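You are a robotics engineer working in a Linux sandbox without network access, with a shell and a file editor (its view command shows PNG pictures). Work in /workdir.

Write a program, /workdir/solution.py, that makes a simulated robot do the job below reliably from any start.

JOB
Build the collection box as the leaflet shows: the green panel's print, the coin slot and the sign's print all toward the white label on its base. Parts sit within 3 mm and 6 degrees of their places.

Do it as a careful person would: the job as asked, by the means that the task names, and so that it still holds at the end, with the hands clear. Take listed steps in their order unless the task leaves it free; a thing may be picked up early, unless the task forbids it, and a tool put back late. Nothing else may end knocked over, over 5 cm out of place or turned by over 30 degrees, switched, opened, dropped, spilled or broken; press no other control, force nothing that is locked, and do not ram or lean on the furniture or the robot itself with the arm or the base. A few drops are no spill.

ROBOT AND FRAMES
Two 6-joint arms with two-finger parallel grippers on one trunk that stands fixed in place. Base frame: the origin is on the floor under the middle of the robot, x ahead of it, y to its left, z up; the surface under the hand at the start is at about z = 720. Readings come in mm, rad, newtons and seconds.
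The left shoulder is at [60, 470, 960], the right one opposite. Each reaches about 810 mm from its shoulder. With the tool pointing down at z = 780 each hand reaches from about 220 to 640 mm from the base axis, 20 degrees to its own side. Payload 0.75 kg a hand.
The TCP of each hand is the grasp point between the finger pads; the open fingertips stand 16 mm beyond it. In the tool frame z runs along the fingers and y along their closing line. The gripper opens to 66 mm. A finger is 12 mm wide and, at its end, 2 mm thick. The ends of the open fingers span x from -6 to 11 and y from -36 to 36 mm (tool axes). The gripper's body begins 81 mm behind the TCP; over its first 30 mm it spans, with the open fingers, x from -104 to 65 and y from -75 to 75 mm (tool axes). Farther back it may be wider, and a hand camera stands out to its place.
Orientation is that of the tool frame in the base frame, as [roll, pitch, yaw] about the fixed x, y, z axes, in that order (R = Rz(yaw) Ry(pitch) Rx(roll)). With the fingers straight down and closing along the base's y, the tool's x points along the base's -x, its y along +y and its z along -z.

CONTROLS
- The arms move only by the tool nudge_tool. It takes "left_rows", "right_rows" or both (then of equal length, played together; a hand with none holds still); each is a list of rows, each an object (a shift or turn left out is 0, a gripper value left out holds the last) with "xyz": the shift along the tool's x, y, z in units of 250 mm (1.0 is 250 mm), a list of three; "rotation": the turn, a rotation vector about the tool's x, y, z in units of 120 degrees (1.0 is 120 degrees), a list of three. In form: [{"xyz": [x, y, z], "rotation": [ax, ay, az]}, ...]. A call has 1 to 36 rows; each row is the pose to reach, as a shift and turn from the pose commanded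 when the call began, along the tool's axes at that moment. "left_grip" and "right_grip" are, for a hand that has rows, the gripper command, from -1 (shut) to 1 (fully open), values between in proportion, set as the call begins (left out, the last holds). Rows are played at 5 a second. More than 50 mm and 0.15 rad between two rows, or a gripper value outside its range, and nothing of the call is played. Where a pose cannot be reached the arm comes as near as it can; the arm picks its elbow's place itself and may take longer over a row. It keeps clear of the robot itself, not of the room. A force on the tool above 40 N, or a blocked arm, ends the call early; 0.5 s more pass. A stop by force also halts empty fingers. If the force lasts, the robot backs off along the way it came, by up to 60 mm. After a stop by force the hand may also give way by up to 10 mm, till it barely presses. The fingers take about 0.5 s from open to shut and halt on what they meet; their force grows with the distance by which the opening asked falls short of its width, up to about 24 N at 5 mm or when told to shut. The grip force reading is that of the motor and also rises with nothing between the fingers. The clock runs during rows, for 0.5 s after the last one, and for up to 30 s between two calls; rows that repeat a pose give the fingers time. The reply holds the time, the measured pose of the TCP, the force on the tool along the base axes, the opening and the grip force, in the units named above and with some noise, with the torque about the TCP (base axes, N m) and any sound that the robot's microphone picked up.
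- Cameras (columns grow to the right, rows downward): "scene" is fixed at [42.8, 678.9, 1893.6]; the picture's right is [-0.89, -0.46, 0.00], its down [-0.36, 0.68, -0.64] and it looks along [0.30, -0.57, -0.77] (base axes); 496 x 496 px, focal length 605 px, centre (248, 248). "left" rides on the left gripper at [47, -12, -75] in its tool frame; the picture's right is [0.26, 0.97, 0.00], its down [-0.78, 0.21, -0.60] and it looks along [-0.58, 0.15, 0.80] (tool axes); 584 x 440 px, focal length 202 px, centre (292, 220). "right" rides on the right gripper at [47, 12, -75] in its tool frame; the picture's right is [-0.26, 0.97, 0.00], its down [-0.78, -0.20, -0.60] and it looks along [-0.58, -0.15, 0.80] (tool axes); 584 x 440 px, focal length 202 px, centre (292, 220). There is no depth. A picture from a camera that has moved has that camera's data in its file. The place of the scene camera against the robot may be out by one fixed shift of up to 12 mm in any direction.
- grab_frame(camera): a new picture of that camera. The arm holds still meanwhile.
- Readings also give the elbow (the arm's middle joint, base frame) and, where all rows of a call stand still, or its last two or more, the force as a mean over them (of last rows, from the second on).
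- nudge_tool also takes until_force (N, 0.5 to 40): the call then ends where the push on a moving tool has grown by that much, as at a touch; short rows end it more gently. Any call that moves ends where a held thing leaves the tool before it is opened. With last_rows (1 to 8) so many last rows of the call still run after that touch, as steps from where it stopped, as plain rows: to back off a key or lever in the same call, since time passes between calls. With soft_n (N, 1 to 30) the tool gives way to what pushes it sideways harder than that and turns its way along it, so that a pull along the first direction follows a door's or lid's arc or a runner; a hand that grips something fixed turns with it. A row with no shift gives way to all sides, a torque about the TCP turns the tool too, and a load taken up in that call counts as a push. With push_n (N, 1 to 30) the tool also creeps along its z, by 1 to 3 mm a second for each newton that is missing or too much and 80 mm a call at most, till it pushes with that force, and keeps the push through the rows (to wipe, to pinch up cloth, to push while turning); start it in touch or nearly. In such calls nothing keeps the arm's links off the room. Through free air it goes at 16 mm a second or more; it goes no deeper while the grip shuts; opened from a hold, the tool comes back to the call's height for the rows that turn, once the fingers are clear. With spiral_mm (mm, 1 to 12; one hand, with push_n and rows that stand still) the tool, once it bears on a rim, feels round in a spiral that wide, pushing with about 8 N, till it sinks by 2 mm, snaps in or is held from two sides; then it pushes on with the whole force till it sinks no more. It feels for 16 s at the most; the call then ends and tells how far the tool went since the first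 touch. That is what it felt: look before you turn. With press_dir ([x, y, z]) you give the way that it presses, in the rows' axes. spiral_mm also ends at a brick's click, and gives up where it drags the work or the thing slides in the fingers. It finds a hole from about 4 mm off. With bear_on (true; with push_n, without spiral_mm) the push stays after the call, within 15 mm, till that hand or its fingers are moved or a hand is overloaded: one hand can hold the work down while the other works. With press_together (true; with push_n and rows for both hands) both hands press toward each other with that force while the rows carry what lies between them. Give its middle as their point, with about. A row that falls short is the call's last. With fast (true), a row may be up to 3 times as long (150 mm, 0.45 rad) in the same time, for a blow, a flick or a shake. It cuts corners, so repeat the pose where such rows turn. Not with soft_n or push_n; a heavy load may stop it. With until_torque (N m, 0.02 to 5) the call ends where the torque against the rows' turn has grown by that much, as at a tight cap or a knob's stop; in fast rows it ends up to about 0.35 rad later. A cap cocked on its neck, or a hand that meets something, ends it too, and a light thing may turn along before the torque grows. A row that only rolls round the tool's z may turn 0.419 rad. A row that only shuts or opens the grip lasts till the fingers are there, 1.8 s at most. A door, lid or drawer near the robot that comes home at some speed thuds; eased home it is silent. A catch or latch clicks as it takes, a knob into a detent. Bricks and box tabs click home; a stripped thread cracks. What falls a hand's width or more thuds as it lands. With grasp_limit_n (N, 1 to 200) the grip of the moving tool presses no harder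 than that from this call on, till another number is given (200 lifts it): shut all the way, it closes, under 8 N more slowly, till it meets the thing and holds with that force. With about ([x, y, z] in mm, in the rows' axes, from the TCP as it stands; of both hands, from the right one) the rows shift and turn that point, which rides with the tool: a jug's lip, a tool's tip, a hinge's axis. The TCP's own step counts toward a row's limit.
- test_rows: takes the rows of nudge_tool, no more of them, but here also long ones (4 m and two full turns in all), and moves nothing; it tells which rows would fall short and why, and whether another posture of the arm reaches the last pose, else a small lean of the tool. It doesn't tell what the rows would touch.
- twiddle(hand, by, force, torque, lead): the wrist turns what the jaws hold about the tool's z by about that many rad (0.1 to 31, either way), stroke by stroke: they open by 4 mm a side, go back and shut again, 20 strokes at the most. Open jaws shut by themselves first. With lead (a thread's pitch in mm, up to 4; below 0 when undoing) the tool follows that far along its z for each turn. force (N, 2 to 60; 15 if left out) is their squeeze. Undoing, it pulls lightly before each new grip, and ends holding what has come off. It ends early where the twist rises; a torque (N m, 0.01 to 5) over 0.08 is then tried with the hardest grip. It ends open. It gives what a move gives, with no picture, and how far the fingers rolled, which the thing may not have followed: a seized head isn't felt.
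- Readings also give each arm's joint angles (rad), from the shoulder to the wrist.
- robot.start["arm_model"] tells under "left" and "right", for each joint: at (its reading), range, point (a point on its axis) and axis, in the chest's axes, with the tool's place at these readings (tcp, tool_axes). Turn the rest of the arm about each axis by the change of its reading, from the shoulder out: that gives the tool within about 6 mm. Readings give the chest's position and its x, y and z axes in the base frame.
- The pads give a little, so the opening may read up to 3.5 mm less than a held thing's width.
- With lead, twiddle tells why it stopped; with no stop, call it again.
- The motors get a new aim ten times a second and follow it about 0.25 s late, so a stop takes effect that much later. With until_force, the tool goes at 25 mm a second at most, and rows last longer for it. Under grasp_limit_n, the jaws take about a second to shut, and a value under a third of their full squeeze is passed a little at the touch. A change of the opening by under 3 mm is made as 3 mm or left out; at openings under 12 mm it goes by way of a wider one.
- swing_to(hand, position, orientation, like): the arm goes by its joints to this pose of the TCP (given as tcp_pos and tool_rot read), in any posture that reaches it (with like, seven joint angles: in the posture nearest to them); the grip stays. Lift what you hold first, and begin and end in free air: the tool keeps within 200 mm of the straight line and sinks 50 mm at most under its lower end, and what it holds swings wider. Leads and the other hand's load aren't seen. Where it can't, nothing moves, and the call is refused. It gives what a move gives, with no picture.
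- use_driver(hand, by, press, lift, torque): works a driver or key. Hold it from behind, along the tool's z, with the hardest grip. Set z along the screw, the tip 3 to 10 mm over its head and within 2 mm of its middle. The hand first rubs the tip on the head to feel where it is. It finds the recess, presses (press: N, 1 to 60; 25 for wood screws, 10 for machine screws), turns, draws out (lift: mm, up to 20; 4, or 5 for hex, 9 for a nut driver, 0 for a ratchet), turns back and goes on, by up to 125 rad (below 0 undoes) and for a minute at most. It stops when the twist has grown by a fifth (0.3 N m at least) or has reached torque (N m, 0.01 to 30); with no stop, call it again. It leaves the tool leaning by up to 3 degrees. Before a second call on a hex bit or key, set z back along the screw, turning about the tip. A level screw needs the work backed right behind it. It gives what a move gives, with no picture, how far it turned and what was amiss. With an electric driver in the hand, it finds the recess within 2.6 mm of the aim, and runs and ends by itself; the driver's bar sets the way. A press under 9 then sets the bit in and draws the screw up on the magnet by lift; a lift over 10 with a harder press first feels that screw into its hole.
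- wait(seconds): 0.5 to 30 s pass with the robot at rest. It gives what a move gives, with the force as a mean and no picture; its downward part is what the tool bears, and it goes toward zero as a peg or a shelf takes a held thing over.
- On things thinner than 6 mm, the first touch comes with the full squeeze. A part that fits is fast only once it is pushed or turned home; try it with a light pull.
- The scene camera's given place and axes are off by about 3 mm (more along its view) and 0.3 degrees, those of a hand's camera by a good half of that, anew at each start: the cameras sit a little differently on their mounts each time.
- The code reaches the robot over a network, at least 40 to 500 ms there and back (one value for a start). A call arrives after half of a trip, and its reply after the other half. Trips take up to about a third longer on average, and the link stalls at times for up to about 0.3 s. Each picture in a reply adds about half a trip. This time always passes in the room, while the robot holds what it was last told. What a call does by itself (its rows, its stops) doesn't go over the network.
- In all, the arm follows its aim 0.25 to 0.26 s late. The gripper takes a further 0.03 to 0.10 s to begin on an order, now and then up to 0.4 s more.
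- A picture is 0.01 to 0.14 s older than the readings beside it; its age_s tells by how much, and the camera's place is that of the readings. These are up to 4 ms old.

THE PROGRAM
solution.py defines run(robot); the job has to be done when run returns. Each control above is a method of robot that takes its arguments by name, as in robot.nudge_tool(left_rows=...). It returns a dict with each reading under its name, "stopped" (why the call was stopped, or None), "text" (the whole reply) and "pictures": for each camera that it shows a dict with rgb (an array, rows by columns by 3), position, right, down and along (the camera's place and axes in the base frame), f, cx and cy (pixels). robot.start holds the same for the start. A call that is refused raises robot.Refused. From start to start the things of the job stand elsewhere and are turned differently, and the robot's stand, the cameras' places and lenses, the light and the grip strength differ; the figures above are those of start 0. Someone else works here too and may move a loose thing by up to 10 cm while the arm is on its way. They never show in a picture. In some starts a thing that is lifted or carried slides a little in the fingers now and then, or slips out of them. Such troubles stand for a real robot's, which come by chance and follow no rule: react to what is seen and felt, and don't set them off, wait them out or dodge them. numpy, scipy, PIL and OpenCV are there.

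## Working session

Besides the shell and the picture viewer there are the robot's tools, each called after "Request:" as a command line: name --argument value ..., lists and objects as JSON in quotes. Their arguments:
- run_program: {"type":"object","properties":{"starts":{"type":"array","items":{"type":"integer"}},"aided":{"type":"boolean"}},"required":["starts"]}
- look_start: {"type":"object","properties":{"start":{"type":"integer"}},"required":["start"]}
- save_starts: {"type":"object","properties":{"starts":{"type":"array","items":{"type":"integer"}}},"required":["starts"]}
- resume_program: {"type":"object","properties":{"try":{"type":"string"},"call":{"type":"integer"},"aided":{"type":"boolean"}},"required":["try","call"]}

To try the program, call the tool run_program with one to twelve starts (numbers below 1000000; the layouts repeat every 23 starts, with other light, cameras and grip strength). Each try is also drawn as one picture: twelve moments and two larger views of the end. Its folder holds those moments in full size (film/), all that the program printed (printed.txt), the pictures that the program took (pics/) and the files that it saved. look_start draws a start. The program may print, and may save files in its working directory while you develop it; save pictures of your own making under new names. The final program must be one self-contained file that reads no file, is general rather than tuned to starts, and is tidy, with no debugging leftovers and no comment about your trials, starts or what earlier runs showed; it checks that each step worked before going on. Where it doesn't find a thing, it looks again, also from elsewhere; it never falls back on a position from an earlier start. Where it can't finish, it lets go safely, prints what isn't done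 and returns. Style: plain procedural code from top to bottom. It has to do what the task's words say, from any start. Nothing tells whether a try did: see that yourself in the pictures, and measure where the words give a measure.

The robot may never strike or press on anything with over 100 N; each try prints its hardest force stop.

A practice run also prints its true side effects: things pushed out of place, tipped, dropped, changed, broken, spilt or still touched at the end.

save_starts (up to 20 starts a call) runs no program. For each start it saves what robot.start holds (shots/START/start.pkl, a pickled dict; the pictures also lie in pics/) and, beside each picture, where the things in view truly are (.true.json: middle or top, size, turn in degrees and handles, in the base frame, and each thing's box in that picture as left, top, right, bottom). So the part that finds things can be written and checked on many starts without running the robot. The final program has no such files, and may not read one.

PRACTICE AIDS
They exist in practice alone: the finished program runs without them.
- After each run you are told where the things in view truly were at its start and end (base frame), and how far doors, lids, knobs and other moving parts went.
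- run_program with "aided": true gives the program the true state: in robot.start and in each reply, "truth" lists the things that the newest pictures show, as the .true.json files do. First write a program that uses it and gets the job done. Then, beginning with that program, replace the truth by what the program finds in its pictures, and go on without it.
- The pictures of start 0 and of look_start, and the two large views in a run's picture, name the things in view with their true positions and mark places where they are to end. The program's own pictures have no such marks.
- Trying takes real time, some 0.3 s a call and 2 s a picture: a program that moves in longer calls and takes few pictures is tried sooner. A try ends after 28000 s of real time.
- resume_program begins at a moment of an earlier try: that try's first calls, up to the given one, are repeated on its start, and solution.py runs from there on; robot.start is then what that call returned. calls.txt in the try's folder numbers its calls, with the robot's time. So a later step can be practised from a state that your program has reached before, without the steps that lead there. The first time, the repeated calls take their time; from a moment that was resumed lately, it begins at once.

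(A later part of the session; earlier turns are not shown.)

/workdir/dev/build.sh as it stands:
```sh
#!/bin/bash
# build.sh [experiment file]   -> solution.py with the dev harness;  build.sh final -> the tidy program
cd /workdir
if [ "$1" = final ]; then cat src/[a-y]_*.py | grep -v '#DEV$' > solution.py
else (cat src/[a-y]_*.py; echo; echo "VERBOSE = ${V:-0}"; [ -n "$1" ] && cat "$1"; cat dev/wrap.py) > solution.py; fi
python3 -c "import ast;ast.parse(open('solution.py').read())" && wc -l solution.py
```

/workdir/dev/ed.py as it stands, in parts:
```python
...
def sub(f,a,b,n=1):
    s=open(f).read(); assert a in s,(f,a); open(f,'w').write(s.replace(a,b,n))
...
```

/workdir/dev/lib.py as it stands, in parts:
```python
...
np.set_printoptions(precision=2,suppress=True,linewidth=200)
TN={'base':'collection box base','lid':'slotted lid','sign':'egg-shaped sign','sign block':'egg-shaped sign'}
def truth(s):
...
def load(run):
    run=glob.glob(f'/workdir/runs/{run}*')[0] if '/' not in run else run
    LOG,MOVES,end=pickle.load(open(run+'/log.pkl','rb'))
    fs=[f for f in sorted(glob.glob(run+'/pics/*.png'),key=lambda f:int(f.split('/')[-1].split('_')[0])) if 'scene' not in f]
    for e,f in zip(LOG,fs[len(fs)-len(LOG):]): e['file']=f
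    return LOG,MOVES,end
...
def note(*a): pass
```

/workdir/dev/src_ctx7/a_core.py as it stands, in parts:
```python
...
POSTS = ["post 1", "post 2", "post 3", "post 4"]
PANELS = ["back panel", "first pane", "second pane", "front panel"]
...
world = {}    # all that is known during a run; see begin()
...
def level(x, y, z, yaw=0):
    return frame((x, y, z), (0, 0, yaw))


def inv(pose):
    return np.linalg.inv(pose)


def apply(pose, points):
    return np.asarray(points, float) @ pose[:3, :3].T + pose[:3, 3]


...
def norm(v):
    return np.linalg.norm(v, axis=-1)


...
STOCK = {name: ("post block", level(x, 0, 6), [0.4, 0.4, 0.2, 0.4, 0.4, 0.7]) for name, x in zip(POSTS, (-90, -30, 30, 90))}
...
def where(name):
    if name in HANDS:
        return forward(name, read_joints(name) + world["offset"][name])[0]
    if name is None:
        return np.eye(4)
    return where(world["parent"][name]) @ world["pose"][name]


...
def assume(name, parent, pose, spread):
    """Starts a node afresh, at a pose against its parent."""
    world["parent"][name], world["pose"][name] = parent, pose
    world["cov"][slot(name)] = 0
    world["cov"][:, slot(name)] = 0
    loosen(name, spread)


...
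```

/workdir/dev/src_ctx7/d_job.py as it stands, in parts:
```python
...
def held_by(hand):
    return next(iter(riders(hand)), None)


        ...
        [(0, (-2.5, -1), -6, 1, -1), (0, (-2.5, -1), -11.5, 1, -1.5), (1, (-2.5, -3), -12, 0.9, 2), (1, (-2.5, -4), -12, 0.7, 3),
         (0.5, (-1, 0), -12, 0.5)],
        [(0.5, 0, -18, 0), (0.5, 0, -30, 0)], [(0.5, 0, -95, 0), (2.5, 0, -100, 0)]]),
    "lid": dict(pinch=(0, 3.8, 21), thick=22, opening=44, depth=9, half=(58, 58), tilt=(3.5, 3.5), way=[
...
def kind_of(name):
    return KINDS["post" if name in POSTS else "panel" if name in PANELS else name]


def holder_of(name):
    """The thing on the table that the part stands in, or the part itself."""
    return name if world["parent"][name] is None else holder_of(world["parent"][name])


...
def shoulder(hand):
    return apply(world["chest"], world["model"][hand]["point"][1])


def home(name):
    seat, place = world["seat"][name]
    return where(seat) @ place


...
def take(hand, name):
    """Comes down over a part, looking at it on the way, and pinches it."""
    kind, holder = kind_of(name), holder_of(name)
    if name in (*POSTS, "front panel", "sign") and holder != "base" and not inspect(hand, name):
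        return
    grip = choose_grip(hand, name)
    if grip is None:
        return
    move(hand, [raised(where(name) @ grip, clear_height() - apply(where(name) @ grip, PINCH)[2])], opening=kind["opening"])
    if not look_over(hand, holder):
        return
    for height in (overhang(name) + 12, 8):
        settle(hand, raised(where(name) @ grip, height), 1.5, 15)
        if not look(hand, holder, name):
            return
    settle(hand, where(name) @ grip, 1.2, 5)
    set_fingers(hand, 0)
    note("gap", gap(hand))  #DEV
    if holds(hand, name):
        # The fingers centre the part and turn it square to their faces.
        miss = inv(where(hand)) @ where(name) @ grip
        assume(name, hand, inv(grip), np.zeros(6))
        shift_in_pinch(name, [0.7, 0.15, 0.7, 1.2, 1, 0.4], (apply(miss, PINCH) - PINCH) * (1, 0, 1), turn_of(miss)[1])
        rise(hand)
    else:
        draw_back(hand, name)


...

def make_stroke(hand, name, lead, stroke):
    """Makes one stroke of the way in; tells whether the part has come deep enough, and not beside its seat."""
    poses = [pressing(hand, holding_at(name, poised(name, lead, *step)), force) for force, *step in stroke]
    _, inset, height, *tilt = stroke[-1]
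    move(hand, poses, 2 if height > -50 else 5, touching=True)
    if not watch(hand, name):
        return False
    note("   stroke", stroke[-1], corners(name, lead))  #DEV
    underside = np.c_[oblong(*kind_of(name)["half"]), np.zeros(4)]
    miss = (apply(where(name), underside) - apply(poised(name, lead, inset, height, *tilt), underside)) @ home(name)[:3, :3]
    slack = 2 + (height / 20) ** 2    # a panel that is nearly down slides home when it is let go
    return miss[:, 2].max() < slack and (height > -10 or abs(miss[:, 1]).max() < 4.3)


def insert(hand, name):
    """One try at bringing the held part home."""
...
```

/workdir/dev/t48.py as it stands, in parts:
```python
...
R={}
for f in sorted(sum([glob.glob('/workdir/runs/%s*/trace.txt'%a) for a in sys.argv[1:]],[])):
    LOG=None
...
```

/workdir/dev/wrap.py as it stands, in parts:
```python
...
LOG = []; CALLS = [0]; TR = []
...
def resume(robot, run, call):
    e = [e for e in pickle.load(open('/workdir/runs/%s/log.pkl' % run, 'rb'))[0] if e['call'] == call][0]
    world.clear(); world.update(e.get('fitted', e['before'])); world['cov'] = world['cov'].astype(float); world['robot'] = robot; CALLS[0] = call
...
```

View /workdir/dev/m.png

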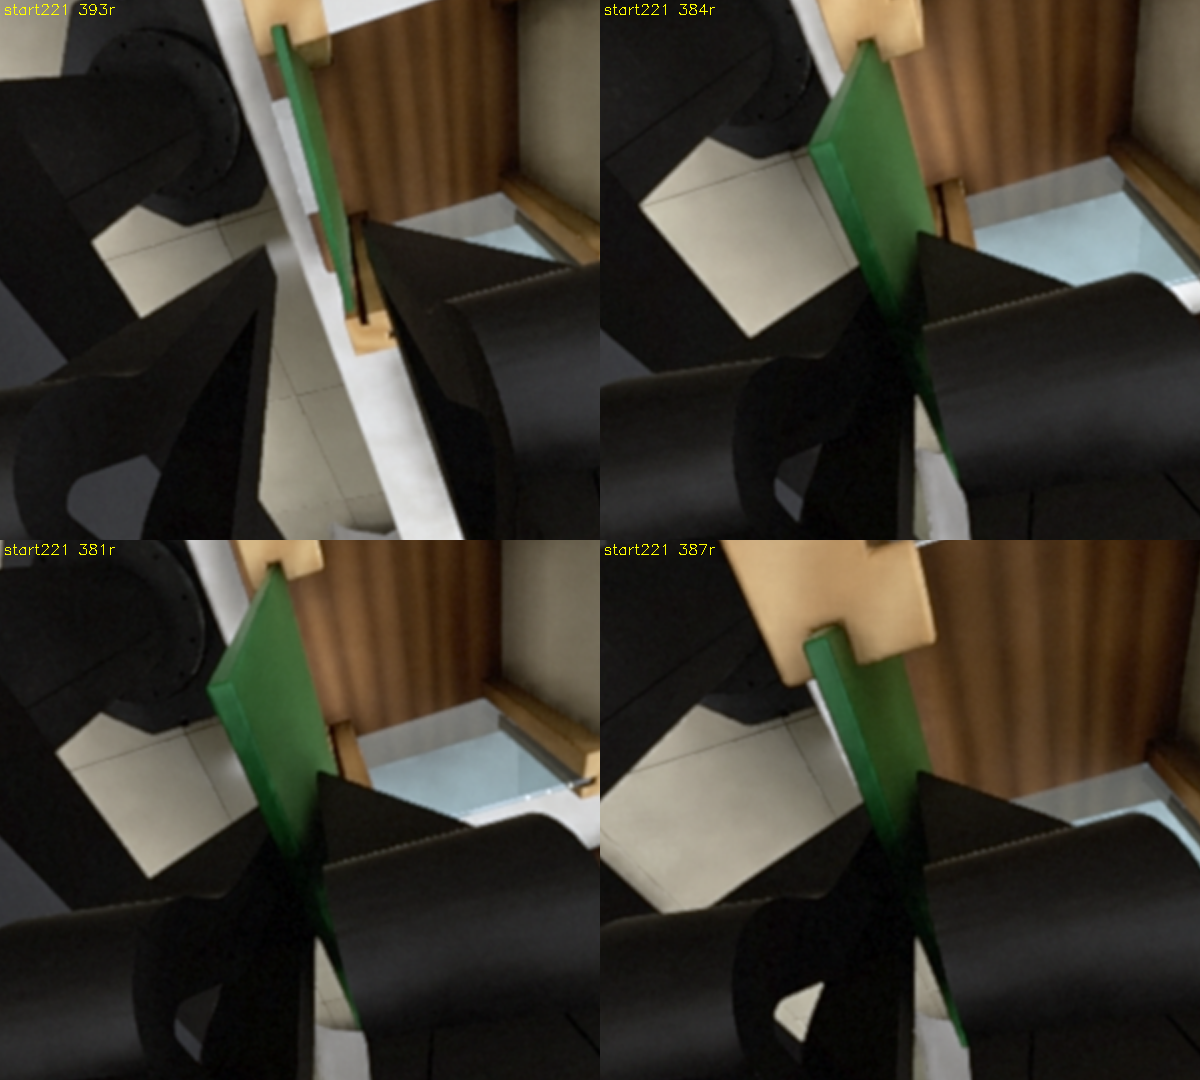

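```bash
cd /workdir/dev && export OMP_NUM_THREADS=1 && cat lib.py | head -60 && cat > t50.py <<'E'
# post splay (estimated / true) at the panel checks
from lib import *
import sys,glob,re
for f in sorted(sum([glob.glob('/workdir/runs/%s*/trace.txt'%a) for a in sys.argv[1:]],[])):
    r=f.split('/')[-2]; LOG={e['call']:e for e in load(r)[0]}; name=None; out=[]
    for l in open(f):
        w=l.split()
        if len(w)<3: continue
        t=' '.join(w[2:])
        if ' grip ' in t: name=t.split(' grip')[0]; out.append('|')
        if name in PANELS and (t.startswith('stroke') and '-5, 1' not in t or t.startswith('left')):
            e=LOG[int(w[0])]; world.clear(); world.update(e['fitted']); H=inv(home(name))
            tops=sorted([apply(H@where(p),(0,0,116)) for p in POSTS],key=lambda p:abs(p[1]))[:2]
            sp=abs(tops[0][0]-tops[1][0])-96; tr=''
            T=e.get('truth') or []; b=[x for x in T if 'box base' in x['name']]
            if b:
                B=inv(level(*b[0]['centre'][:2],720,b[0]['yaw'])@world['seat'][name][1])
                ps=sorted([apply(B,x['centre']) for x in T if 'grooved' in x['name']],key=lambda p:abs(p[1]))[:2]
                if len(ps)==2 and abs(ps[1][1])<20: tr='/%.0f'%(2*(abs(ps[0][0]-ps[1][0])-96)+.01)
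            tag='L' if t.startswith('left') else 'a' if '-12, 0.5' in t else 'b' if '-30, 0' in t else 'c'
            out.append('%s%.1f%s'%(tag,sp,tr))
    print(r,re.sub(r'(\| )+','| ',' '.join(out)))
E
python3 t50.py 026 029
```

```text
# loads the sources as one module, for offline work
import glob, pickle, json, time
exec(''.join(open(f).read() for f in sorted(glob.glob('/workdir/src/[a-y]_*.py'))))
np.set_printoptions(precision=2,suppress=True,linewidth=200)
TN={'base':'collection box base','lid':'slotted lid','sign':'egg-shaped sign','sign block':'egg-shaped sign'}
def truth(s):
    t={}
    for f in glob.glob(f'/workdir/shots/{s%23}/pics/*.true.json'):
        for x in json.load(open(f))['things']: t.setdefault(x['name'],x)
    return t
def overlay(view,names=None,sc=2):
    im=cv2.resize((255*(view['image'][...,::-1].clip(0,255)/255)**.8).astype(np.uint8),None,fx=sc,fy=sc,interpolation=cv2.INTER_CUBIC)
    for n in names or known_things():
        if n not in world['pose']: continue
        px,nr,_,_,br=edge_samples(view,n)
        if not len(px): continue
        pl,st=edge_peaks(view,px,nr,4); m=(st*np.exp(-.5*(pl/br[:,None]/.8)**2)).max(1)
        for u,k in zip(px,m): cv2.circle(im,tuple(int(a*16) for a in (u+.5)*sc-.5),12,(0,255,0) if k>.25 else (0,0,255),-1,cv2.LINE_AA,4)
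    return im
class Fake:
    def grab_frame(s,camera): return {'pictures':{camera:s.pic}}
def load(run):
    run=glob.glob(f'/workdir/runs/{run}*')[0] if '/' not in run else run
    LOG,MOVES,end=pickle.load(open(run+'/log.pkl','rb'))
    fs=[f for f in sorted(glob.glob(run+'/pics/*.png'),key=lambda f:int(f.split('/')[-1].split('_')[0])) if 'scene' not in f]
    for e,f in zip(LOG,fs[len(fs)-len(LOG):]): e['file']=f
    return LOG,MOVES,end
def at(e,when='before'):
    world.clear(); world.update({k:(v.copy() if hasattr(v,'copy') else v) for k,v in e[when].items()}); world['reply']=e['before']['reply']; world['cov']=world['cov'].astype(float)
    if when=='after': world['offset']=dict(world['offset'])
    r=world['robot']=Fake(); r.pic=dict(e['pic'],rgb=cv2.imread(e['file'])[...,::-1]); return snap(e['hand'])
def six(T): return np.r_[T[:3,3],turn_of(T)]
def sheet(ims,cols,f='m.png'):
    h=max(i.shape[0] for i in ims); w=max(i.shape[1] for i in ims); ims=[cv2.copyMakeBorder(i,0,h-i.shape[0],0,w-i.shape[1],0) for i in ims]
    ims+=[ims[0]*0]*(-len(ims)%cols); cv2.imwrite(f,np.vstack([np.hstack(ims[i:i+cols]) for i in range(0,len(ims),cols)]))
def note(*a): pass
026_start104 | a2.9/0 b0.1/0 c3.1/4 L-3.6/0 | a3.9/2 b2.0/0 c-1.4/0 L1.5/0 | a3.2/2 b-0.3/-2 c1.5/0 L-0.1/0 | a5.4/4 b2.5/0 c0.3/0 L0.3/0 | a4.2/4 b5.2/4 c-2.0/0 L0.1/0 | |
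026_start221 | a5.0/4 a3.5/0 b0.5/0 c-0.2/2 L-0.3/-2 | a2.6/4 b3.0/4 c0.2/-0 L0.5/-0 | a4.2/2 b2.1/0 c1.7/-0 L0.9/-0 | a7.2/4 a6.6/4 a8.1/4 a4.3/4 b4.1/4 c6.5/14 c8.6/16
026_start233 | a5.0/4 a1.7/0 b3.8/2 c1.9/0 L0.1/0 | a3.5/4 b3.0/2 c1.1/0 L0.7/0 | a2.4/2 b-0.3/0 c0.1/0 L-0.1/2 | a1.9/-2 b2.7/0 c0.6/2 L0.1/2 | |
026_start237 | a3.1/3 b2.0/-1 c0.5/1 L0.2/1 | a3.7/1 b0.4/1 c1.5/1 L1.1/-1 | a1.4/1 b0.4/1 c-0.5/1 L0.1/-1 | a5.0/5 b0.4/-1 c0.7/-1 L0.5/-1 | |
026_start238 | a1.8/2 b1.6/0 c0.8/0 L-0.1/0 | a4.0/4 b1.2/2 c1.6/0 L1.0/0 | a4.0/2 b3.4/2 c2.8/2 L0.6/0 | a5.1/6 a1.5/0 b0.0/-2 c-0.5/0 L-0.2/-2 | |
026_start239 | a5.5/4 a1.5/-1 b3.5/1 c1.6/-1 L0.6/-1 | a-0.3/-1 b0.4/-1 c0.5/1 L0.2/1 | a3.5/1 b1.0/-1 c0.9/-1 L-0.2/-1 | a4.4/3 b1.3/1 c0.6/-1 L0.3/-1 | a1.4/1 b0.9/1 c0.7/-1 L0.0/-1 | |
026_start240 | a4.0/2 b2.4/0 c2.0/0 L0.1/0 | a3.1/2 b1.1/0 c2.2/0 L1.4/0 | a2.4/0 b2.3/2 c1.2/0 L-0.3/0 | a2.1/0 b0.2/0 c1.4/2 L0.8/0 | |
026_start241 | a2.0/2 b1.8/0 c1.0/2 L0.5/2 | a1.2/0 b-0.1/-2 c0.2/-2 L0.2/-2 | a3.5/4 b1.8/2 c1.8/0 L0.5/0 | a1.7/2 b1.4/0 c0.6/0 L0.8/0 | |
026_start242 | |
026_start244 | a2.9/2 b1.4/0 c0.9/0 L0.3/0 | a2.2/2 a2.6/2 b2.8/2 c1.5/0 L1.0/0 | a1.9/0 b1.3/-2 c1.1/0 L1.0/0 | a1.0/0 b2.7/2 c1.3/0 L0.7/0 | |
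029_start221 | a3.9/2 b1.0/0 c-2.5/0 L-0.1/0 | a0.4/0 b-1.1/0 c0.8/0 L0.9/0 | a4.1/2 b2.2/0 c1.2/0 L0.6/0 | a5.5/6 a4.6/4 b5.1/4 c8.7/16 L3.9/14 |
029_start242 | a2.5/2 b0.1/0 c-0.3/0 L0.5/0 | a2.5/0 b0.7/-2 c1.8/0 L0.8/0 | a3.4/2 b0.1/-2 c0.5/2 L0.0/2 | a5.7/4 a3.4/4 b4.8/6 c7.5/14 L-0.3/0 | |
029_start246 | a3.3/2 b2.4/0 c2.1/0 L0.7/2 | a1.7/2 b-0.7/0 c1.6/0 L0.3/1 | a1.4/0 b2.4/0 c2.4/1 L0.1/1 | a0.5/0 b1.3/0 c0.3/0 L0.7/0 | |
029_start247 | a0.2/0 b1.8/0 c1.1/0 L0.3/0 | a1.7/2 b0.1/0 c1.2/0 L0.8/0 | a1.1/2 b2.1/2 c0.7/0 L-0.2/-2 | a1.3/0 b2.7/2 c0.4/0 L0.5/0 | |
029_start248 | a1.5/1 b0.7/-0 c1.2/1 L-0.1/-0 | a1.9/2 b1.2/-0 c1.2/-0 L0.8/2 | a2.3/1 b2.6/1 c0.3/-0 L0.5/-0 | a4.0/4 b-0.8/-0 c0.1/-0 L0.5/-0 | |
029_start249 | a5.4/6 a2.2/2 a3.2/2 b0.9/0 c0.3/0 L0.0/0 | a1.5/2 b1.2/0 c1.4/0 L0.4/0 | a3.4/2 b0.8/-2 c-0.3/-2 L-0.0/-2 | a1.8/2 b0.7/0 c-0.5/0 L0.6/0 | |
029_start251 | a5.5/3 b7.1/5 c0.7/-0 L0.4/-0 | a1.8/2 b0.5/-0 c0.3/-0 L1.0/-0 | a3.6/2 b1.2/-0 c2.7/-0 L0.4/-0 | a5.3/4 a5.3/4 a3.6/2 b1.3/-0 c1.9/-0 L0.9/-0 | |
029_start253 | a6.0/3 b1.5/1 c-0.1/1 L0.1/-1 | a1.8/1 b0.9/-1 c1.1/1 L0.2/1 | a1.3/2 b0.4/-1 c0.7/1 L0.3/1 | a3.5/3 b1.4/1 c-0.0/1 L0.5/-1 | |
029_start255 | a3.3/2 b0.8/0 c1.6/2 L0.1/2 | a1.9/0 b0.5/0 c1.0/0 L0.6/0 | a1.3/0 b4.0/2 c1.4/0 L0.9/0 | |
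029_start257 | a5.4/4 a2.6/2 b4.3/2 c0.2/0 L0.1/0 | a0.2/0 b0.0/0 c1.0/0 L1.0/0 | a5.7/4 b1.6/-2 c1.1/0 L0.2/-2 | a1.4/2 b3.2/2 c-0.4/0 L0.3/0 | |
```

```bash
cd /workdir && for a in "029_start242 front" "029_start251 back" "026_start104 front" "026_start221 front" "026_start221 first" "029_start257 back" "029_start255 second"; do set -- $a; echo $a; awk -v n="$2" '/ grip /{on=($3==n)} on && /stroke|hover|slid|left/' runs/$1/trace.txt | cut -c1-140 | sed 's/base\[.*//' | head -14; done; cat dev/x7.py
```

```text
029_start242 front
367   558 hover [ 1. -1.] A[2.6 0.7 2.8] B[ 2.1  0.3 11.9] turn[ 5.9  6.1 -0. ] 
370   562    stroke (0.5, (0, -1), -5, 1) A[-0.2 -5.2 -7.3] B[-0.7 -5.9  1.8] turn[5.9 6.2 0.2] 
373   568    stroke (0.5, (-1, 0), -12, 0.5) A[ 4.7 -2.2 -9.5] B[ 3.8 -2.7  2.3] turn[2.4 8.  0.2] 
376   574    stroke (0.5, (-1, 0), -12, 0.5) A[ -0.6  -2.2 -13.4] B[-0.7 -2.9 -8.4] turn[3.4 3.4 0.3] 
379   580    stroke (0.5, 0, -30, 0) A[ -0.1  -2.6 -30.4] B[ -0.1  -2.7 -30. ] turn[-0.6  0.2  0. ] 
382   587    stroke (2.5, 0, -100, 0) A[  2.7   0.6 -83.9] B[  2.7   0.1 -87.7] turn[ 0.2 -2.6  0.3] 
388   594 left 0.80 [ 0.23 -0.11 -2.49]
029_start251 back
214   364 hover [ 1. -1.] A[0.3 0.5 2.5] B[-0.1  0.2 10.9] turn[ 5.8  5.7 -0.1] 
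217   367    stroke (0.5, (0, -1), -5, 1) A[ 1.7 -1.5 -5.4] B[ 1.2 -2.   3.2] turn[5.9 5.8 0. ] 
220   374    stroke (0.5, (-1, 0), -12, 0.5) A[  1.1  -2.  -12.9] B[ 0.9 -2.3 -7. ] turn[3.  4.  0.1] 
223   381    stroke (0.5, 0, -30, 0) A[  1.9  -0.8 -30.8] B[  1.9  -1.1 -30.9] turn[-0.1 -0.1  0.2] 
226   387    stroke (2.5, 0, -100, 0) A[ -0.4   0.3 -98.5] B[ -0.4   0.  -98.4] turn[0.3 0.1 0.2] 
232   396 left 0.89 [-0.14 -0.03  1.8 ]
026_start104 front
420   726 hover [ 1. -1.] A[3.6 0.4 2.4] B[ 3.1 -0.3 11.6] turn[6.1 6.3 0.1] 
423   730    stroke (0.5, (0, -1), -5, 1) A[ 0.9 -3.2 -6.1] B[ 0.4 -3.6  2.8] turn[ 6.  6. -0.] 
426   736    stroke (0.5, (-1, 0), -12, 0.5) A[ -2.4  -1.8 -15.5] B[ -2.5  -2.9 -12.3] turn[2.8 2.1 0.7] 
429   747    stroke (0.5, 0, -30, 0) A[ -0.1  -0.7 -30.8] B[ -0.1  -0.9 -30.3] turn[-0.3  0.3  0.1] 
432   754    stroke (2.5, 0, -100, 0) A[ -3.2   0.1 -99. ] B[  -3.3   -0.5 -101.6] turn[-0.3 -1.7  0.4] 
438   767 left 0.83 [ 0.35 -0.06 -3.62]
026_start221 front
348   613 hover [ 1. -1.] A[2.6 0.6 3.1] B[ 2.1  0.8 11.9] turn[ 6.1  5.9 -0.5] 
351   617    stroke (0.5, (0, -1), -5, 1) A[ 0.4 -2.9 -5.6] B[-0.  -3.5  3. ] turn[5.9 5.8 0.1] 
354   624    stroke (0.5, (-1, 0), -12, 0.5) A[  5.    0.3 -10.6] B[ 4.3 -1.   0.8] turn[3.1 7.7 0.6] 
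357   636 !slid 1/6 [ 1.03 -0.01  0.49] [ 0.28  6.21 -0.12]
357   636    stroke (0.5, (-1, 0), -12, 0.5) A[  8.1   0.2 -11.6] B[ 6.9 -1.1  3.1] turn[ 2.7 10.   0.7] 
373   674 hover [ 1. -1.] A[ 1.5 -0.1  2. ] B[ 1.1  0.1 10.8] turn[ 5.9  5.9 -0.4] 
376   678    stroke (0.5, (0, -1), -5, 1) A[ 1.2 -5.4 -9.5] B[ 0.8 -6.8 -1.8] turn[5.9 5.2 0.7] 
379   689    stroke (0.5, (-1, 0), -12, 0.5) A[ 4.3 -1.9 -7.4] B[ 3.6 -2.5  2.8] turn[2.7 6.9 0.3] 
382   702    stroke (0.5, (-1, 0), -12, 0.5) A[  1.   -1.2 -13.5] B[ 0.8 -2.2 -8.2] turn[3.2 3.6 0.6] 
385   714    stroke (0.5, 0, -30, 0) A[  0.4  -1.5 -30.9] B[  0.4  -2.3 -30.5] turn[-0.4  0.2  0.6] 
388   726 !slid 3/9 [-3.31 -0.08 -0.85] [ 0.74 -8.9  -0.6 ]
388   726    stroke (2.5, 0, -100, 0) A[ -6.1   0.1 -78.1] B[ -6.8  -1.3 -89.5] turn[-0.4 -7.7  1. ] 
391   735 !slid 4/13 [-2.85 -0.06 -3.08] [ -0.06 -12.9   -0.3 ]
391   735    stroke (2.5, 0, -100, 0) A[ -9.6   1.  -75.1] B[-11.4   0.4 -92.6] turn[  0.3 -11.9   0.4] 
026_start221 first
261   464 hover [-1. -1.] A[2.9 2.8 4.6] B[ 2.4  2.5 13.9] turn[ 6.3 -6.3  0.2] 
264   468    stroke (0.5, (0, -1), -5, 1) A[ 0.3 -1.3 -7.2] B[-0.2 -1.6  2.1] turn[ 5.8 -6.2  0.1] 
267   475    stroke (0.5, (-1, 0), -12, 0.5) A[ -3.4   0.2 -13.3] B[-3.6 -0.3 -8. ] turn[ 3.3 -3.6 -0.2] 
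270   482    stroke (0.5, 0, -30, 0) A[ -4.1  -0.3 -33.9] B[ -4.2   0.3 -35.7] turn[-0.5  1.2  0.4] 
273   489    stroke (2.5, 0, -100, 0) A[   0.3   -0.3 -100.8] B[   0.3   -0.3 -100.4] turn[-0.5 -0.2  0. ] 
279   496 left 0.84 [-0.06  0.23 -2.61]
029_start257 back
220   352 hover [ 1. -1.] A[3.4 0.6 2.7] B[ 2.9  0.1 12. ] turn[ 5.9  6.3 -0. ] 
223   356    stroke (0.5, (0, -1), -5, 1) A[ 2.2 -3.  -3. ] B[ 1.7 -3.4  6.2] turn[ 6.2  6.2 -0. ] 
226   362    stroke (0.5, (0, -1), -5, 1) A[ 1.4 -1.8 -3.6] B[ 0.8 -2.3  6.2] turn[ 6.1  6.7 -0. ] 
240   382 hover [ 1. -1.] A[ 1.6 -0.2  2.9] B[ 1.1 -0.6 11.5] turn[ 5.8  5.8 -0. ] 
243   385    stroke (0.5, (0, -1), -5, 1) A[ 0.4 -1.9 -5.1] B[-0.  -1.9  3.5] turn[ 6.2  5.9 -0.3] 
246   392    stroke (0.5, (-1, 0), -12, 0.5) A[ 4.3  1.8 -6.5] B[3.7 1.1 3.9] turn[3.5 7.  0.3] 
249   409    stroke (0.5, (-1, 0), -12, 0.5) A[  0.2  -0.9 -14.6] B[ 0.  -2.  -9.9] turn[3.3 3.2 0.7] 
252   424    stroke (0.5, 0, -30, 0) A[ -0.1  -0.9 -28.9] B[ -0.1  -0.8 -28.5] turn[-0.2  0.3 -0.1] 
255   434    stroke (2.5, 0, -100, 0) A[  1.5  -0.1 -99.3] B[  1.4   0.2 -97.9] turn[ 0.2  1.  -0.2] 
261   440 left 0.78 [ 0.18 -0.59 -1.94]
029_start255 second
306   488 !slid 7/1 [-0.09  0.1   6.54] [-0.07  0.42  0.37]
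314   498 hover [-1. -1.] A[ 1.6 -0.9  1.8] B[ 1.2 -1.3 10.2] turn[ 5.7 -5.6  0. ] 
317   502    stroke (0.5, (0, -1), -5, 1) A[ 1.5 -2.1 -3.4] B[ 1.1 -2.2  5.1] turn[ 6.  -5.8  0.3] 
320   507    stroke (0.5, (-1, 0), -12, 0.5) A[ -0.8  -0.1 -11.3] B[-0.9 -0.1 -6.8] turn[ 3.2 -3.   0.1] 
323   512    stroke (0.5, 0, -30, 0) A[  2.    0.7 -29. ] B[  2.    0.9 -28.5] turn[-0.1 -0.3  0.1] 
326   518    stroke (2.5, 0, -100, 0) A[  0.3  -1.  -99.5] B[  0.3  -0.4 -99.4] turn[-0.4 -0.   0.4] 
332   525 left 0.84 [-0.09 -0.15  1.67]


POINTS = (("026_start221", 343), ("022_start235", 359))
def run(robot):
    q = np.array(robot.start["right_joint angles"])
    best = None
    for r, c in POINTS:
        e = min(pickle.load(open('/workdir/runs/%s/log.pkl' % r, 'rb'))[0], key=lambda e: abs(e['call'] - c))
        d = norm(np.array(e['before']['reply']["right_joint angles"]) - q)
        if best is None or d < best[0]: best = (d, r, e['call'])
    resume(robot, *best[1:])
    hand = "right"; name = held_by(hand)
    way = kind_of(name)["way"]; inset = way[0][0][1]
    for trial in range(22):
        k = trial % 2; x = -3.5
        lead = np.sign(apply(inv(home(name)), shoulder(hand))[:2])
        V = [[(0, (x, 2), -6, 1, -2), (0, (x, 0), -8, 1, -1), (0, (x, -1), -11.5, 1, -1.5), (1, (x, -3), -12, 0.9, 2), (1, (x, -4), -12, 0.7, 3), (0.5, (-1, 0), -12, 0.5)],
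             [(0, (x, 1), -6, 1, -2), (0, (x, 0), -11, 1, -2), (0.5, (x, -4), -11.5, 1, 3), (1, (x, -5), -12, 0.7, 3), (0.5, (-1, 0), -12, 0.5)]][k]
        move(hand, [holding_at(name, poised(name, lead, inset, 25, 1))], 10)
        settle(hand, holding_at(name, poised(name, lead, inset, 9, 1)), 1.5, 10)
        if not watch(hand, name): continue
        settle(hand, holding_at(name, poised(name, lead, inset, 3, 1)), 0.9, 3)
        ok = any(make_stroke(hand, name, lead, way[0]) for _ in range(2)); a = corners(name, lead).split(' turn')[0]
        b = ''
        if ok:
            ok = make_stroke(hand, name, lead, V); b = corners(name, lead).split(' turn')[0]
        note("V%d" % k, ok, a, '|', b)
        move(hand, [raised(where(hand), 10 + 844 - where(name)[2, 3])], 6, touching=True)
```

```bash
cd /workdir && cat dev/ed.py && python3 - <<'E'
import sys; sys.path.insert(0,'dev')
from ed import *
sub(D,'''        [(0.5, 0, -18, 0), (0.5, 0, -30, 0)], [(0.5, 0, -95, 0), (2.5, 0, -100, 0)]]),''',
'''        [(0.5, (1, 2), -15, 0.2, -3.5), (0.5, (1, -1), -22, 0, 1), (0.5, 0, -28, 0), (0.5, 0, -40, 0)],
        [(0.5, 0, -95, 0), (2.5, 0, -100, 0)]]),''')
sub(D,'''def make_stroke(hand''','''def splay(panel):
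    """How far the tops of a panel's two posts are spread, as by an edge that has missed its groove."""
    tops = sorted((apply(inv(home(panel)) @ where(post), (0, 0, 116)) for post in POSTS), key=lambda top: abs(top[1]))
    return abs(tops[0][0] - tops[1][0]) - 96


def make_stroke(hand''')
sub(D,'''    underside = np.c_[''','''    if -50 < height < -20 and splay(name) > 4.2:
        note("!splay %.1f" % splay(name))  #DEV
        return False
    underside = np.c_[''')
sub(D,'''    kind, holder = kind_of(name), holder_of(name)
''','''    kind, holder = kind_of(name), holder_of(name)
    if holder not in ("base", name):
        assume(name, *STOCK[name])    # it may have rocked since it was last seen
''')
E
cat > dev/x8.py <<'E'


POINTS = (("029_start221", 382), ("029_start242", 376))
_snap = snap
def snap(hand):
    v = _snap(hand); return v
def true_splay():
    T = LOG[-1]['truth']; b = [x for x in T if 'box base' in x['name']][0]
    B = inv(level(*b['centre'][:2], 720, b['yaw']) @ world['seat']["front panel"][1])
    ps = sorted([apply(B, x['centre']) for x in T if 'grooved' in x['name']], key=lambda p: abs(p[1]))[:2]
    return 2 * (abs(ps[0][0] - ps[1][0]) - 96)
def run(robot):
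    q = np.array(robot.start["right_joint angles"])
    best = None
    for r, c in POINTS:
        e = min(pickle.load(open('/workdir/runs/%s/log.pkl' % r, 'rb'))[0], key=lambda e: abs(e['call'] - c))
        d = norm(np.array(e['before']['reply']["right_joint angles"]) - q)
        if best is None or d < best[0]: best = (d, r, e['call'])
    resume(robot, *best[1:])
    hand = "right"; name = held_by(hand)
    way = kind_of(name)["way"]
    lead = np.sign(apply(inv(home(name)), shoulder(hand))[:2])
    for trial in range(9):
        if trial:
            s = (4, 3, 5, -4)[trial % 4]
            make_stroke(hand, name, lead, [(0, 0, -14, 0), (0, (-2, 0), -5, 1.2), (0, (-5.5, 0), -5, 1.2, s), (0.5, (-5.5, 0), -13, 0.6, s), (0.5, (-1, 0), -12, 0.5, s * 0.7)])
            note("WEDGE", s, splay(name), true_splay())
        ok = make_stroke(hand, name, lead, way[2])
        note("CURE", ok, splay(name), true_splay())
E
dev/build.sh dev/x8.py
```

```text
A,B,C,D=['/workdir/src/%s.py'%x for x in ('a_core','b_vision','c_motion','d_job')]
def sub(f,a,b,n=1):
    s=open(f).read(); assert a in s,(f,a); open(f,'w').write(s.replace(a,b,n))
def between(f,a,b,new):
    s=open(f).read(); i=s.index(a); j=s.index(b,i) if b else len(s); open(f,'w').write(s[:i]+new+s[j:])
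1369 solution.py
```

Request:
resume_program --try "029_start221" --call 382 --aided true

```text
start 221: the program ran to its end; ended at 1169 s after 77 calls; force stops 9, the hardest at 40 N; side effects: alms front is still touched; picture: runs/030_start221/film.png
truly, at the start (base frame, mm): collection box base middle [511.0, -56.0, 732.0], turned -75.0 degrees; grooved post middle [351.0, -227.0, 784.0], turned 96.0 degrees; grooved post middle [357.0, -287.0, 784.0], turned -174.0 degrees; grooved post middle [363.0, -346.0, 784.0], turned 96.0 degrees; grooved post middle [369.0, -406.0, 784.0], turned 6.0 degrees; front panel middle [502.0, -301.0, 775.0], turned -80.0 degrees; side pane middle [523.0, -423.0, 775.0], turned -80.0 degrees; back panel middle [590.0, -285.0, 775.0], turned -80.0 degrees; side pane middle [608.0, -408.0, 775.0], turned -80.0 degrees; slotted lid middle [442.0, 145.0, 738.0], turned -109.0 degrees; egg-shaped sign middle [450.0, 310.0, 776.0], turned -68.0 degrees; post block middle [360.0, -317.0, 733.0], turned -84.0 degrees; panel block middle [555.0, -355.0, 730.0], turned -80.0 degrees; cross arm middle [540.0, -600.0, 771.0], turned 0.0 degrees; branch stand middle [540.0, -600.0, 759.0], turned -90.0 degrees; sign block middle [452.0, 311.0, 729.0], turned -68.0 degrees
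truly, at the end (base frame, mm): collection box base middle [354.0, -39.0, 732.0], turned -89.0 degrees; grooved post middle [306.0, -88.0, 786.0], turned 1.0 degrees; grooved post middle [403.0, -86.0, 786.0], turned 91.0 degrees; grooved post middle [305.0, 8.0, 786.0], turned -88.0 degrees; grooved post middle [401.0, 10.0, 786.0], turned -179.0 degrees; front panel middle [310.0, -49.0, 881.0], turned -65.0 degrees; side pane middle [353.0, 12.0, 793.0], turned 1.0 degrees; back panel middle [405.0, -38.0, 793.0], turned -89.0 degrees; side pane middle [355.0, -89.0, 793.0], turned 2.0 degrees; slotted lid middle [442.0, 145.0, 738.0], turned -109.0 degrees; egg-shaped sign middle [450.0, 310.0, 776.0], turned -68.0 degrees; post block middle [363.0, -315.0, 733.0], turned -84.0 degrees; sign block middle [452.0, 311.0, 729.0], turned -68.0 degrees; panel block middle [554.0, -355.0, 730.0], turned -80.0 degrees
```

Request:
resume_program --try "029_start242" --call 376 --aided true

```text
start 242: the program ran to its end; ended at 1014 s after 88 calls; force stops 0; side effects: alms front is still touched; picture: runs/031_start242/film.png
truly, at the start (base frame, mm): collection box base middle [534.0, -26.0, 732.0], turned -97.0 degrees; grooved post middle [435.0, -224.0, 784.0], turned 82.0 degrees; grooved post middle [427.0, -283.0, 784.0], turned 172.0 degrees; grooved post middle [419.0, -343.0, 784.0], turned 82.0 degrees; grooved post middle [411.0, -402.0, 784.0], turned -8.0 degrees; front panel middle [529.0, -244.0, 775.0], turned -84.0 degrees; side pane middle [541.0, -367.0, 775.0], turned -84.0 degrees; back panel middle [619.0, -235.0, 775.0], turned -84.0 degrees; side pane middle [626.0, -359.0, 775.0], turned -84.0 degrees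; slotted lid middle [515.0, 164.0, 738.0], turned -105.0 degrees; egg-shaped sign middle [380.0, 334.0, 776.0], turned -84.0 degrees; post block middle [423.0, -313.0, 733.0], turned -98.0 degrees; cross arm middle [540.0, -550.0, 771.0], turned 0.0 degrees; panel block middle [578.0, -301.0, 730.0], turned -84.0 degrees; branch stand middle [540.0, -550.0, 759.0], turned -90.0 degrees; candelabrum stem middle [470.0, -635.0, 772.0], turned -90.0 degrees
truly, at the end (base frame, mm): collection box base middle [342.0, -75.0, 732.0], turned -74.0 degrees; grooved post middle [312.0, -135.0, 786.0], turned 16.0 degrees; grooved post middle [404.0, -108.0, 786.0], turned 106.0 degrees; grooved post middle [283.0, -37.0, 787.0], turned -75.0 degrees; grooved post middle [375.0, -12.0, 787.0], turned -164.0 degrees; front panel middle [299.0, -89.0, 861.0], turned -70.0 degrees; side pane middle [328.0, -21.0, 793.0], turned 15.0 degrees; back panel middle [392.0, -60.0, 793.0], turned -73.0 degrees; side pane middle [359.0, -124.0, 795.0], turned 17.0 degrees; slotted lid middle [515.0, 164.0, 738.0], turned -105.0 degrees; egg-shaped sign middle [380.0, 334.0, 776.0], turned -84.0 degrees; post block middle [417.0, -314.0, 733.0], turned -100.0 degrees; sign block middle [383.0, 334.0, 729.0], turned -84.0 degrees; panel block middle [576.0, -302.0, 730.0], turned -85.0 degrees
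```

```bash
cd /workdir; for f in runs/03[01]*/trace.txt; do echo $f; grep -v ' fit ' $f | grep -v seek | sed 's/base\[.*//' | cut -c1-130; done
```

```text
runs/030_start221/trace.txt
385   780    stroke (0.5, 0, -40, 0) A[  0.   -2.3 -40.9] B[  0.   -2.2 -41.4] turn[-0.5 -0.3 -0.1] 
385   780 !splay 5.4
385   780 CURE False 5.42 6.00
389   804    stroke (0.5, (-1, 0), -12, 0.5, 2.0999999999999996) A[ 4.4 -2.2 -8.3] B[ 3.5 -5.2  3.3] turn[2.8 7.9 1.8] 
389   804 WEDGE 3 6.96 6.00
392   828 !unseen 1.80
392   828 CURE False 0.00 15.17
396   841 !slid 7/35 [-4.82 -0.21 -5.32] [-0.66 34.88  0.45]
396   841 !unseen 1.80
396   841 WEDGE 5 3.87 1.04
401   874 !slid 11/29 [ 3.49 -0.48 10.17] [ 1.95 28.45  0.84]
401   874 !unseen 1.80
401   874 CURE False 2.04 12.97
408   917 !unseen 1.90
408   917 WEDGE -4 -0.00 8.11
415   950 !slid 10/15 [-7.63  0.02 -7.02] [ 1.48 15.01  0.13]
415   950 !unseen 1.90
415   950 CURE False -1.31 14.18
416   950 REPLY nudge_tool stopped in row 3 (right hand): the force on the tool passed its limit at 40 N (the readings are from af
418   965 !slid 8/2 [-0.54 -0.22 -7.92] [-1.05  1.64  0.96]
418   965 !unseen 1.90
418   965 WEDGE 4 -1.26 14.21
419   965 REPLY nudge_tool stopped in row 4 (right hand): the force on the tool passed its limit at 40 N (the readings are from af
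421   975 !unseen 1.80
421   975 CURE False -1.49 0.04
422   975 REPLY nudge_tool stopped in row 3 (right hand): the force on the tool passed its limit at 40 N (the readings are from af
424   985    stroke (0.5, (-1, 0), -12, 0.5, 2.0999999999999996) A[ 46.3  19.6 -25.3] B[18.8 -1.7 33.5] turn[ 7.1 45.5 13.1] 
424   985 WEDGE 3 -1.15 0.04
428  1014 REPLY nudge_tool stopped in row 5 (right hand): the force on the tool passed its limit at 40 N (the readings are from af
430  1015    stroke (0.5, 0, -40, 0) A[ 20.6  16.5 -34.1] B[  1.5 -12.5  11. ] turn[ 5.4 33.9 19.6] 
430  1015 CURE False 1.20 0.04
431  1015 REPLY nudge_tool stopped in row 4 (right hand): the force on the tool passed its limit at 40 N (the readings are from af
433  1025    stroke (0.5, (-1, 0), -12, 0.5, 3.5) A[ 31.3  21.6 -20.7] B[10.2 -8.5 26.5] turn[ 6.6 36.  20.1] 
433  1025 WEDGE 5 1.08 0.04
437  1050 REPLY nudge_tool stopped in row 16 (right hand): the force on the tool passed its limit at 40 N (the readings are from a
439  1053    stroke (0.5, 0, -40, 0) A[ 18.1  18.7 -29.7] B[  0.7 -12.9  10.9] turn[ 6.  30.6 21.3] 
439  1053 CURE False 0.22 0.04
443  1081 REPLY nudge_tool stopped in row 24 (right hand): the force on the tool passed its limit at 40 N (the readings are from a
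445  1086    stroke (0.5, (-1, 0), -12, 0.5, -2.8) A[ 22.   20.4 -30.7] B[ 3.5 -9.1 13.3] turn[ 7.1 33.3 19.4] 
445  1086 WEDGE -4 0.19 0.04
446  1086 REPLY nudge_tool stopped in row 4 (right hand): the force on the tool passed its limit at 40 N (the readings are from af
448  1099    stroke (0.5, 0, -40, 0) A[ 31.9  26.3 -14.7] B[10.8 -5.1 31.7] turn[ 8.2 35.9 20.5] 
448  1099 CURE False 0.83 0.04
454  1140    stroke (0.5, (-1, 0), -12, 0.5, 2.8) A[ 11.5  18.8 -25. ] B[ -4.1 -12.7  12.7] turn[ 8.7 28.8 20.5] 
454  1140 WEDGE 4 3.45 0.04
457  1161 REPLY nudge_tool stopped in row 35 (right hand): the force on the tool passed its limit at 40 N (the readings are from a
459  1169    stroke (0.5, 0, -40, 0) A[ 17.3  21.5 -29.1] B[ 0.4 -9.7 10.9] turn[ 7.1 30.3 20.7] 
459  1169 CURE False 2.66 0.01
459  1169 END cpu 156.21 {'left': array([-0.1,  0.2, -1.4,  2.1, -1.1, -1.1]), 'right': array([-0.4,  0.6, -1.3, -2. ,  1.5,  0. ]
runs/031_start242/trace.txt
379   581    stroke (0.5, 0, -40, 0) A[  1.4  -2.5 -40.9] B[  1.4  -2.4 -39.1] turn[-0.2  1.2 -0.1] 
379   581 !splay 5.4
379   581 CURE False 5.37 6.02
383   594 !slid 1/6 [ 0.25 -0.03  0.44] [ 0.1   5.6  -0.18]
383   594    stroke (0.5, (-1, 0), -12, 0.5, 2.0999999999999996) A[  3.4  -1.3 -12.5] B[ 2.4 -4.4  0.1] turn[2.9 8.6 1.9] 
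383   594 WEDGE 3 6.33 6.16
387   604 !unseen 1.90
387   604 CURE False -0.00 14.81
391   618 !slid 9/29 [ 7.8  -0.31  4.97] [ 0.6  29.35  0.27]
391   618 !unseen 1.90
391   618 WEDGE 5 -0.13 -1.62
396   648 !slid 6/18 [6.22 0.04 0.16] [ 0.34 18.36 -0.54]
396   648    stroke (0.5, 0, -40, 0) A[ 26.2   0.9 -52. ] B[ 16.5  -2.1 -12.8] turn[ 2.8 27.6  1.4] 
396   648 !splay 5.9
396   648 CURE False 5.86 12.97
401   675    stroke (0.5, (-1, 0), -12, 0.5, -2.8) A[  9.7  -2.3 -52.7] B[  2.2  -8.3 -18.3] turn[ 3.7 24.   3.4] 
401   675 WEDGE -4 4.73 8.09
406   707    stroke (0.5, 0, -40, 0) A[  9.9  -5.7 -62.8] B[  2.5 -22.7 -32.5] turn[ 2.5 21.3 11.3] 
406   707 !splay 5.2
406   707 CURE False 5.22 13.90
412   741 !slid 5/12 [-4.54  0.21 -2.16] [-1.64 11.52 -0.12]
412   741    stroke (0.5, (-1, 0), -12, 0.5, 2.8) A[ 13.8  -5.6 -57.1] B[  1.5 -24.4 -17.3] turn[ 1.7 28.4 12.9] 
412   741 WEDGE 4 6.82 8.63
418   771 !slid 10/1 [10.3   0.11  0.43] [-0.46 -0.79  0.2 ]
418   771 !unseen 1.90
418   771 CURE False -2.34 9.92
424   810 !slid 17/2 [-16.35  -0.15  -6.15] [ 2.04 -0.59  1.07]
424   810 !unseen 1.90
424   810 WEDGE 3 -2.23 2.64
429   844 !slid 18/13 [-17.28   0.16  -6.07] [ 0.86 13.06  0.36]
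429   844 !unseen 1.90
429   844 CURE False -1.23 13.77
434   865 !unseen 1.90
434   865 WEDGE 5 -0.75 16.06
440   888 !unseen 1.90
440   888 CURE False -3.77 18.35
446   925 !unseen 1.90
446   925 WEDGE -4 0.00 13.23
452   956 !unseen 1.90
452   956 CURE False 0.00 14.78
458   986 !unseen 1.90
458   986 WEDGE 4 0.00 8.00
464  1014 !unseen 1.90
464  1014 CURE False 0.00 12.39
464  1014 END cpu 100.63 {'left': array([-6.5, -1.2, -1. ,  5.3,  6.5, -9. ]), 'right': array([ 1.1,  0.1,  0.3,  0.5, -1.2, -2.9]
```

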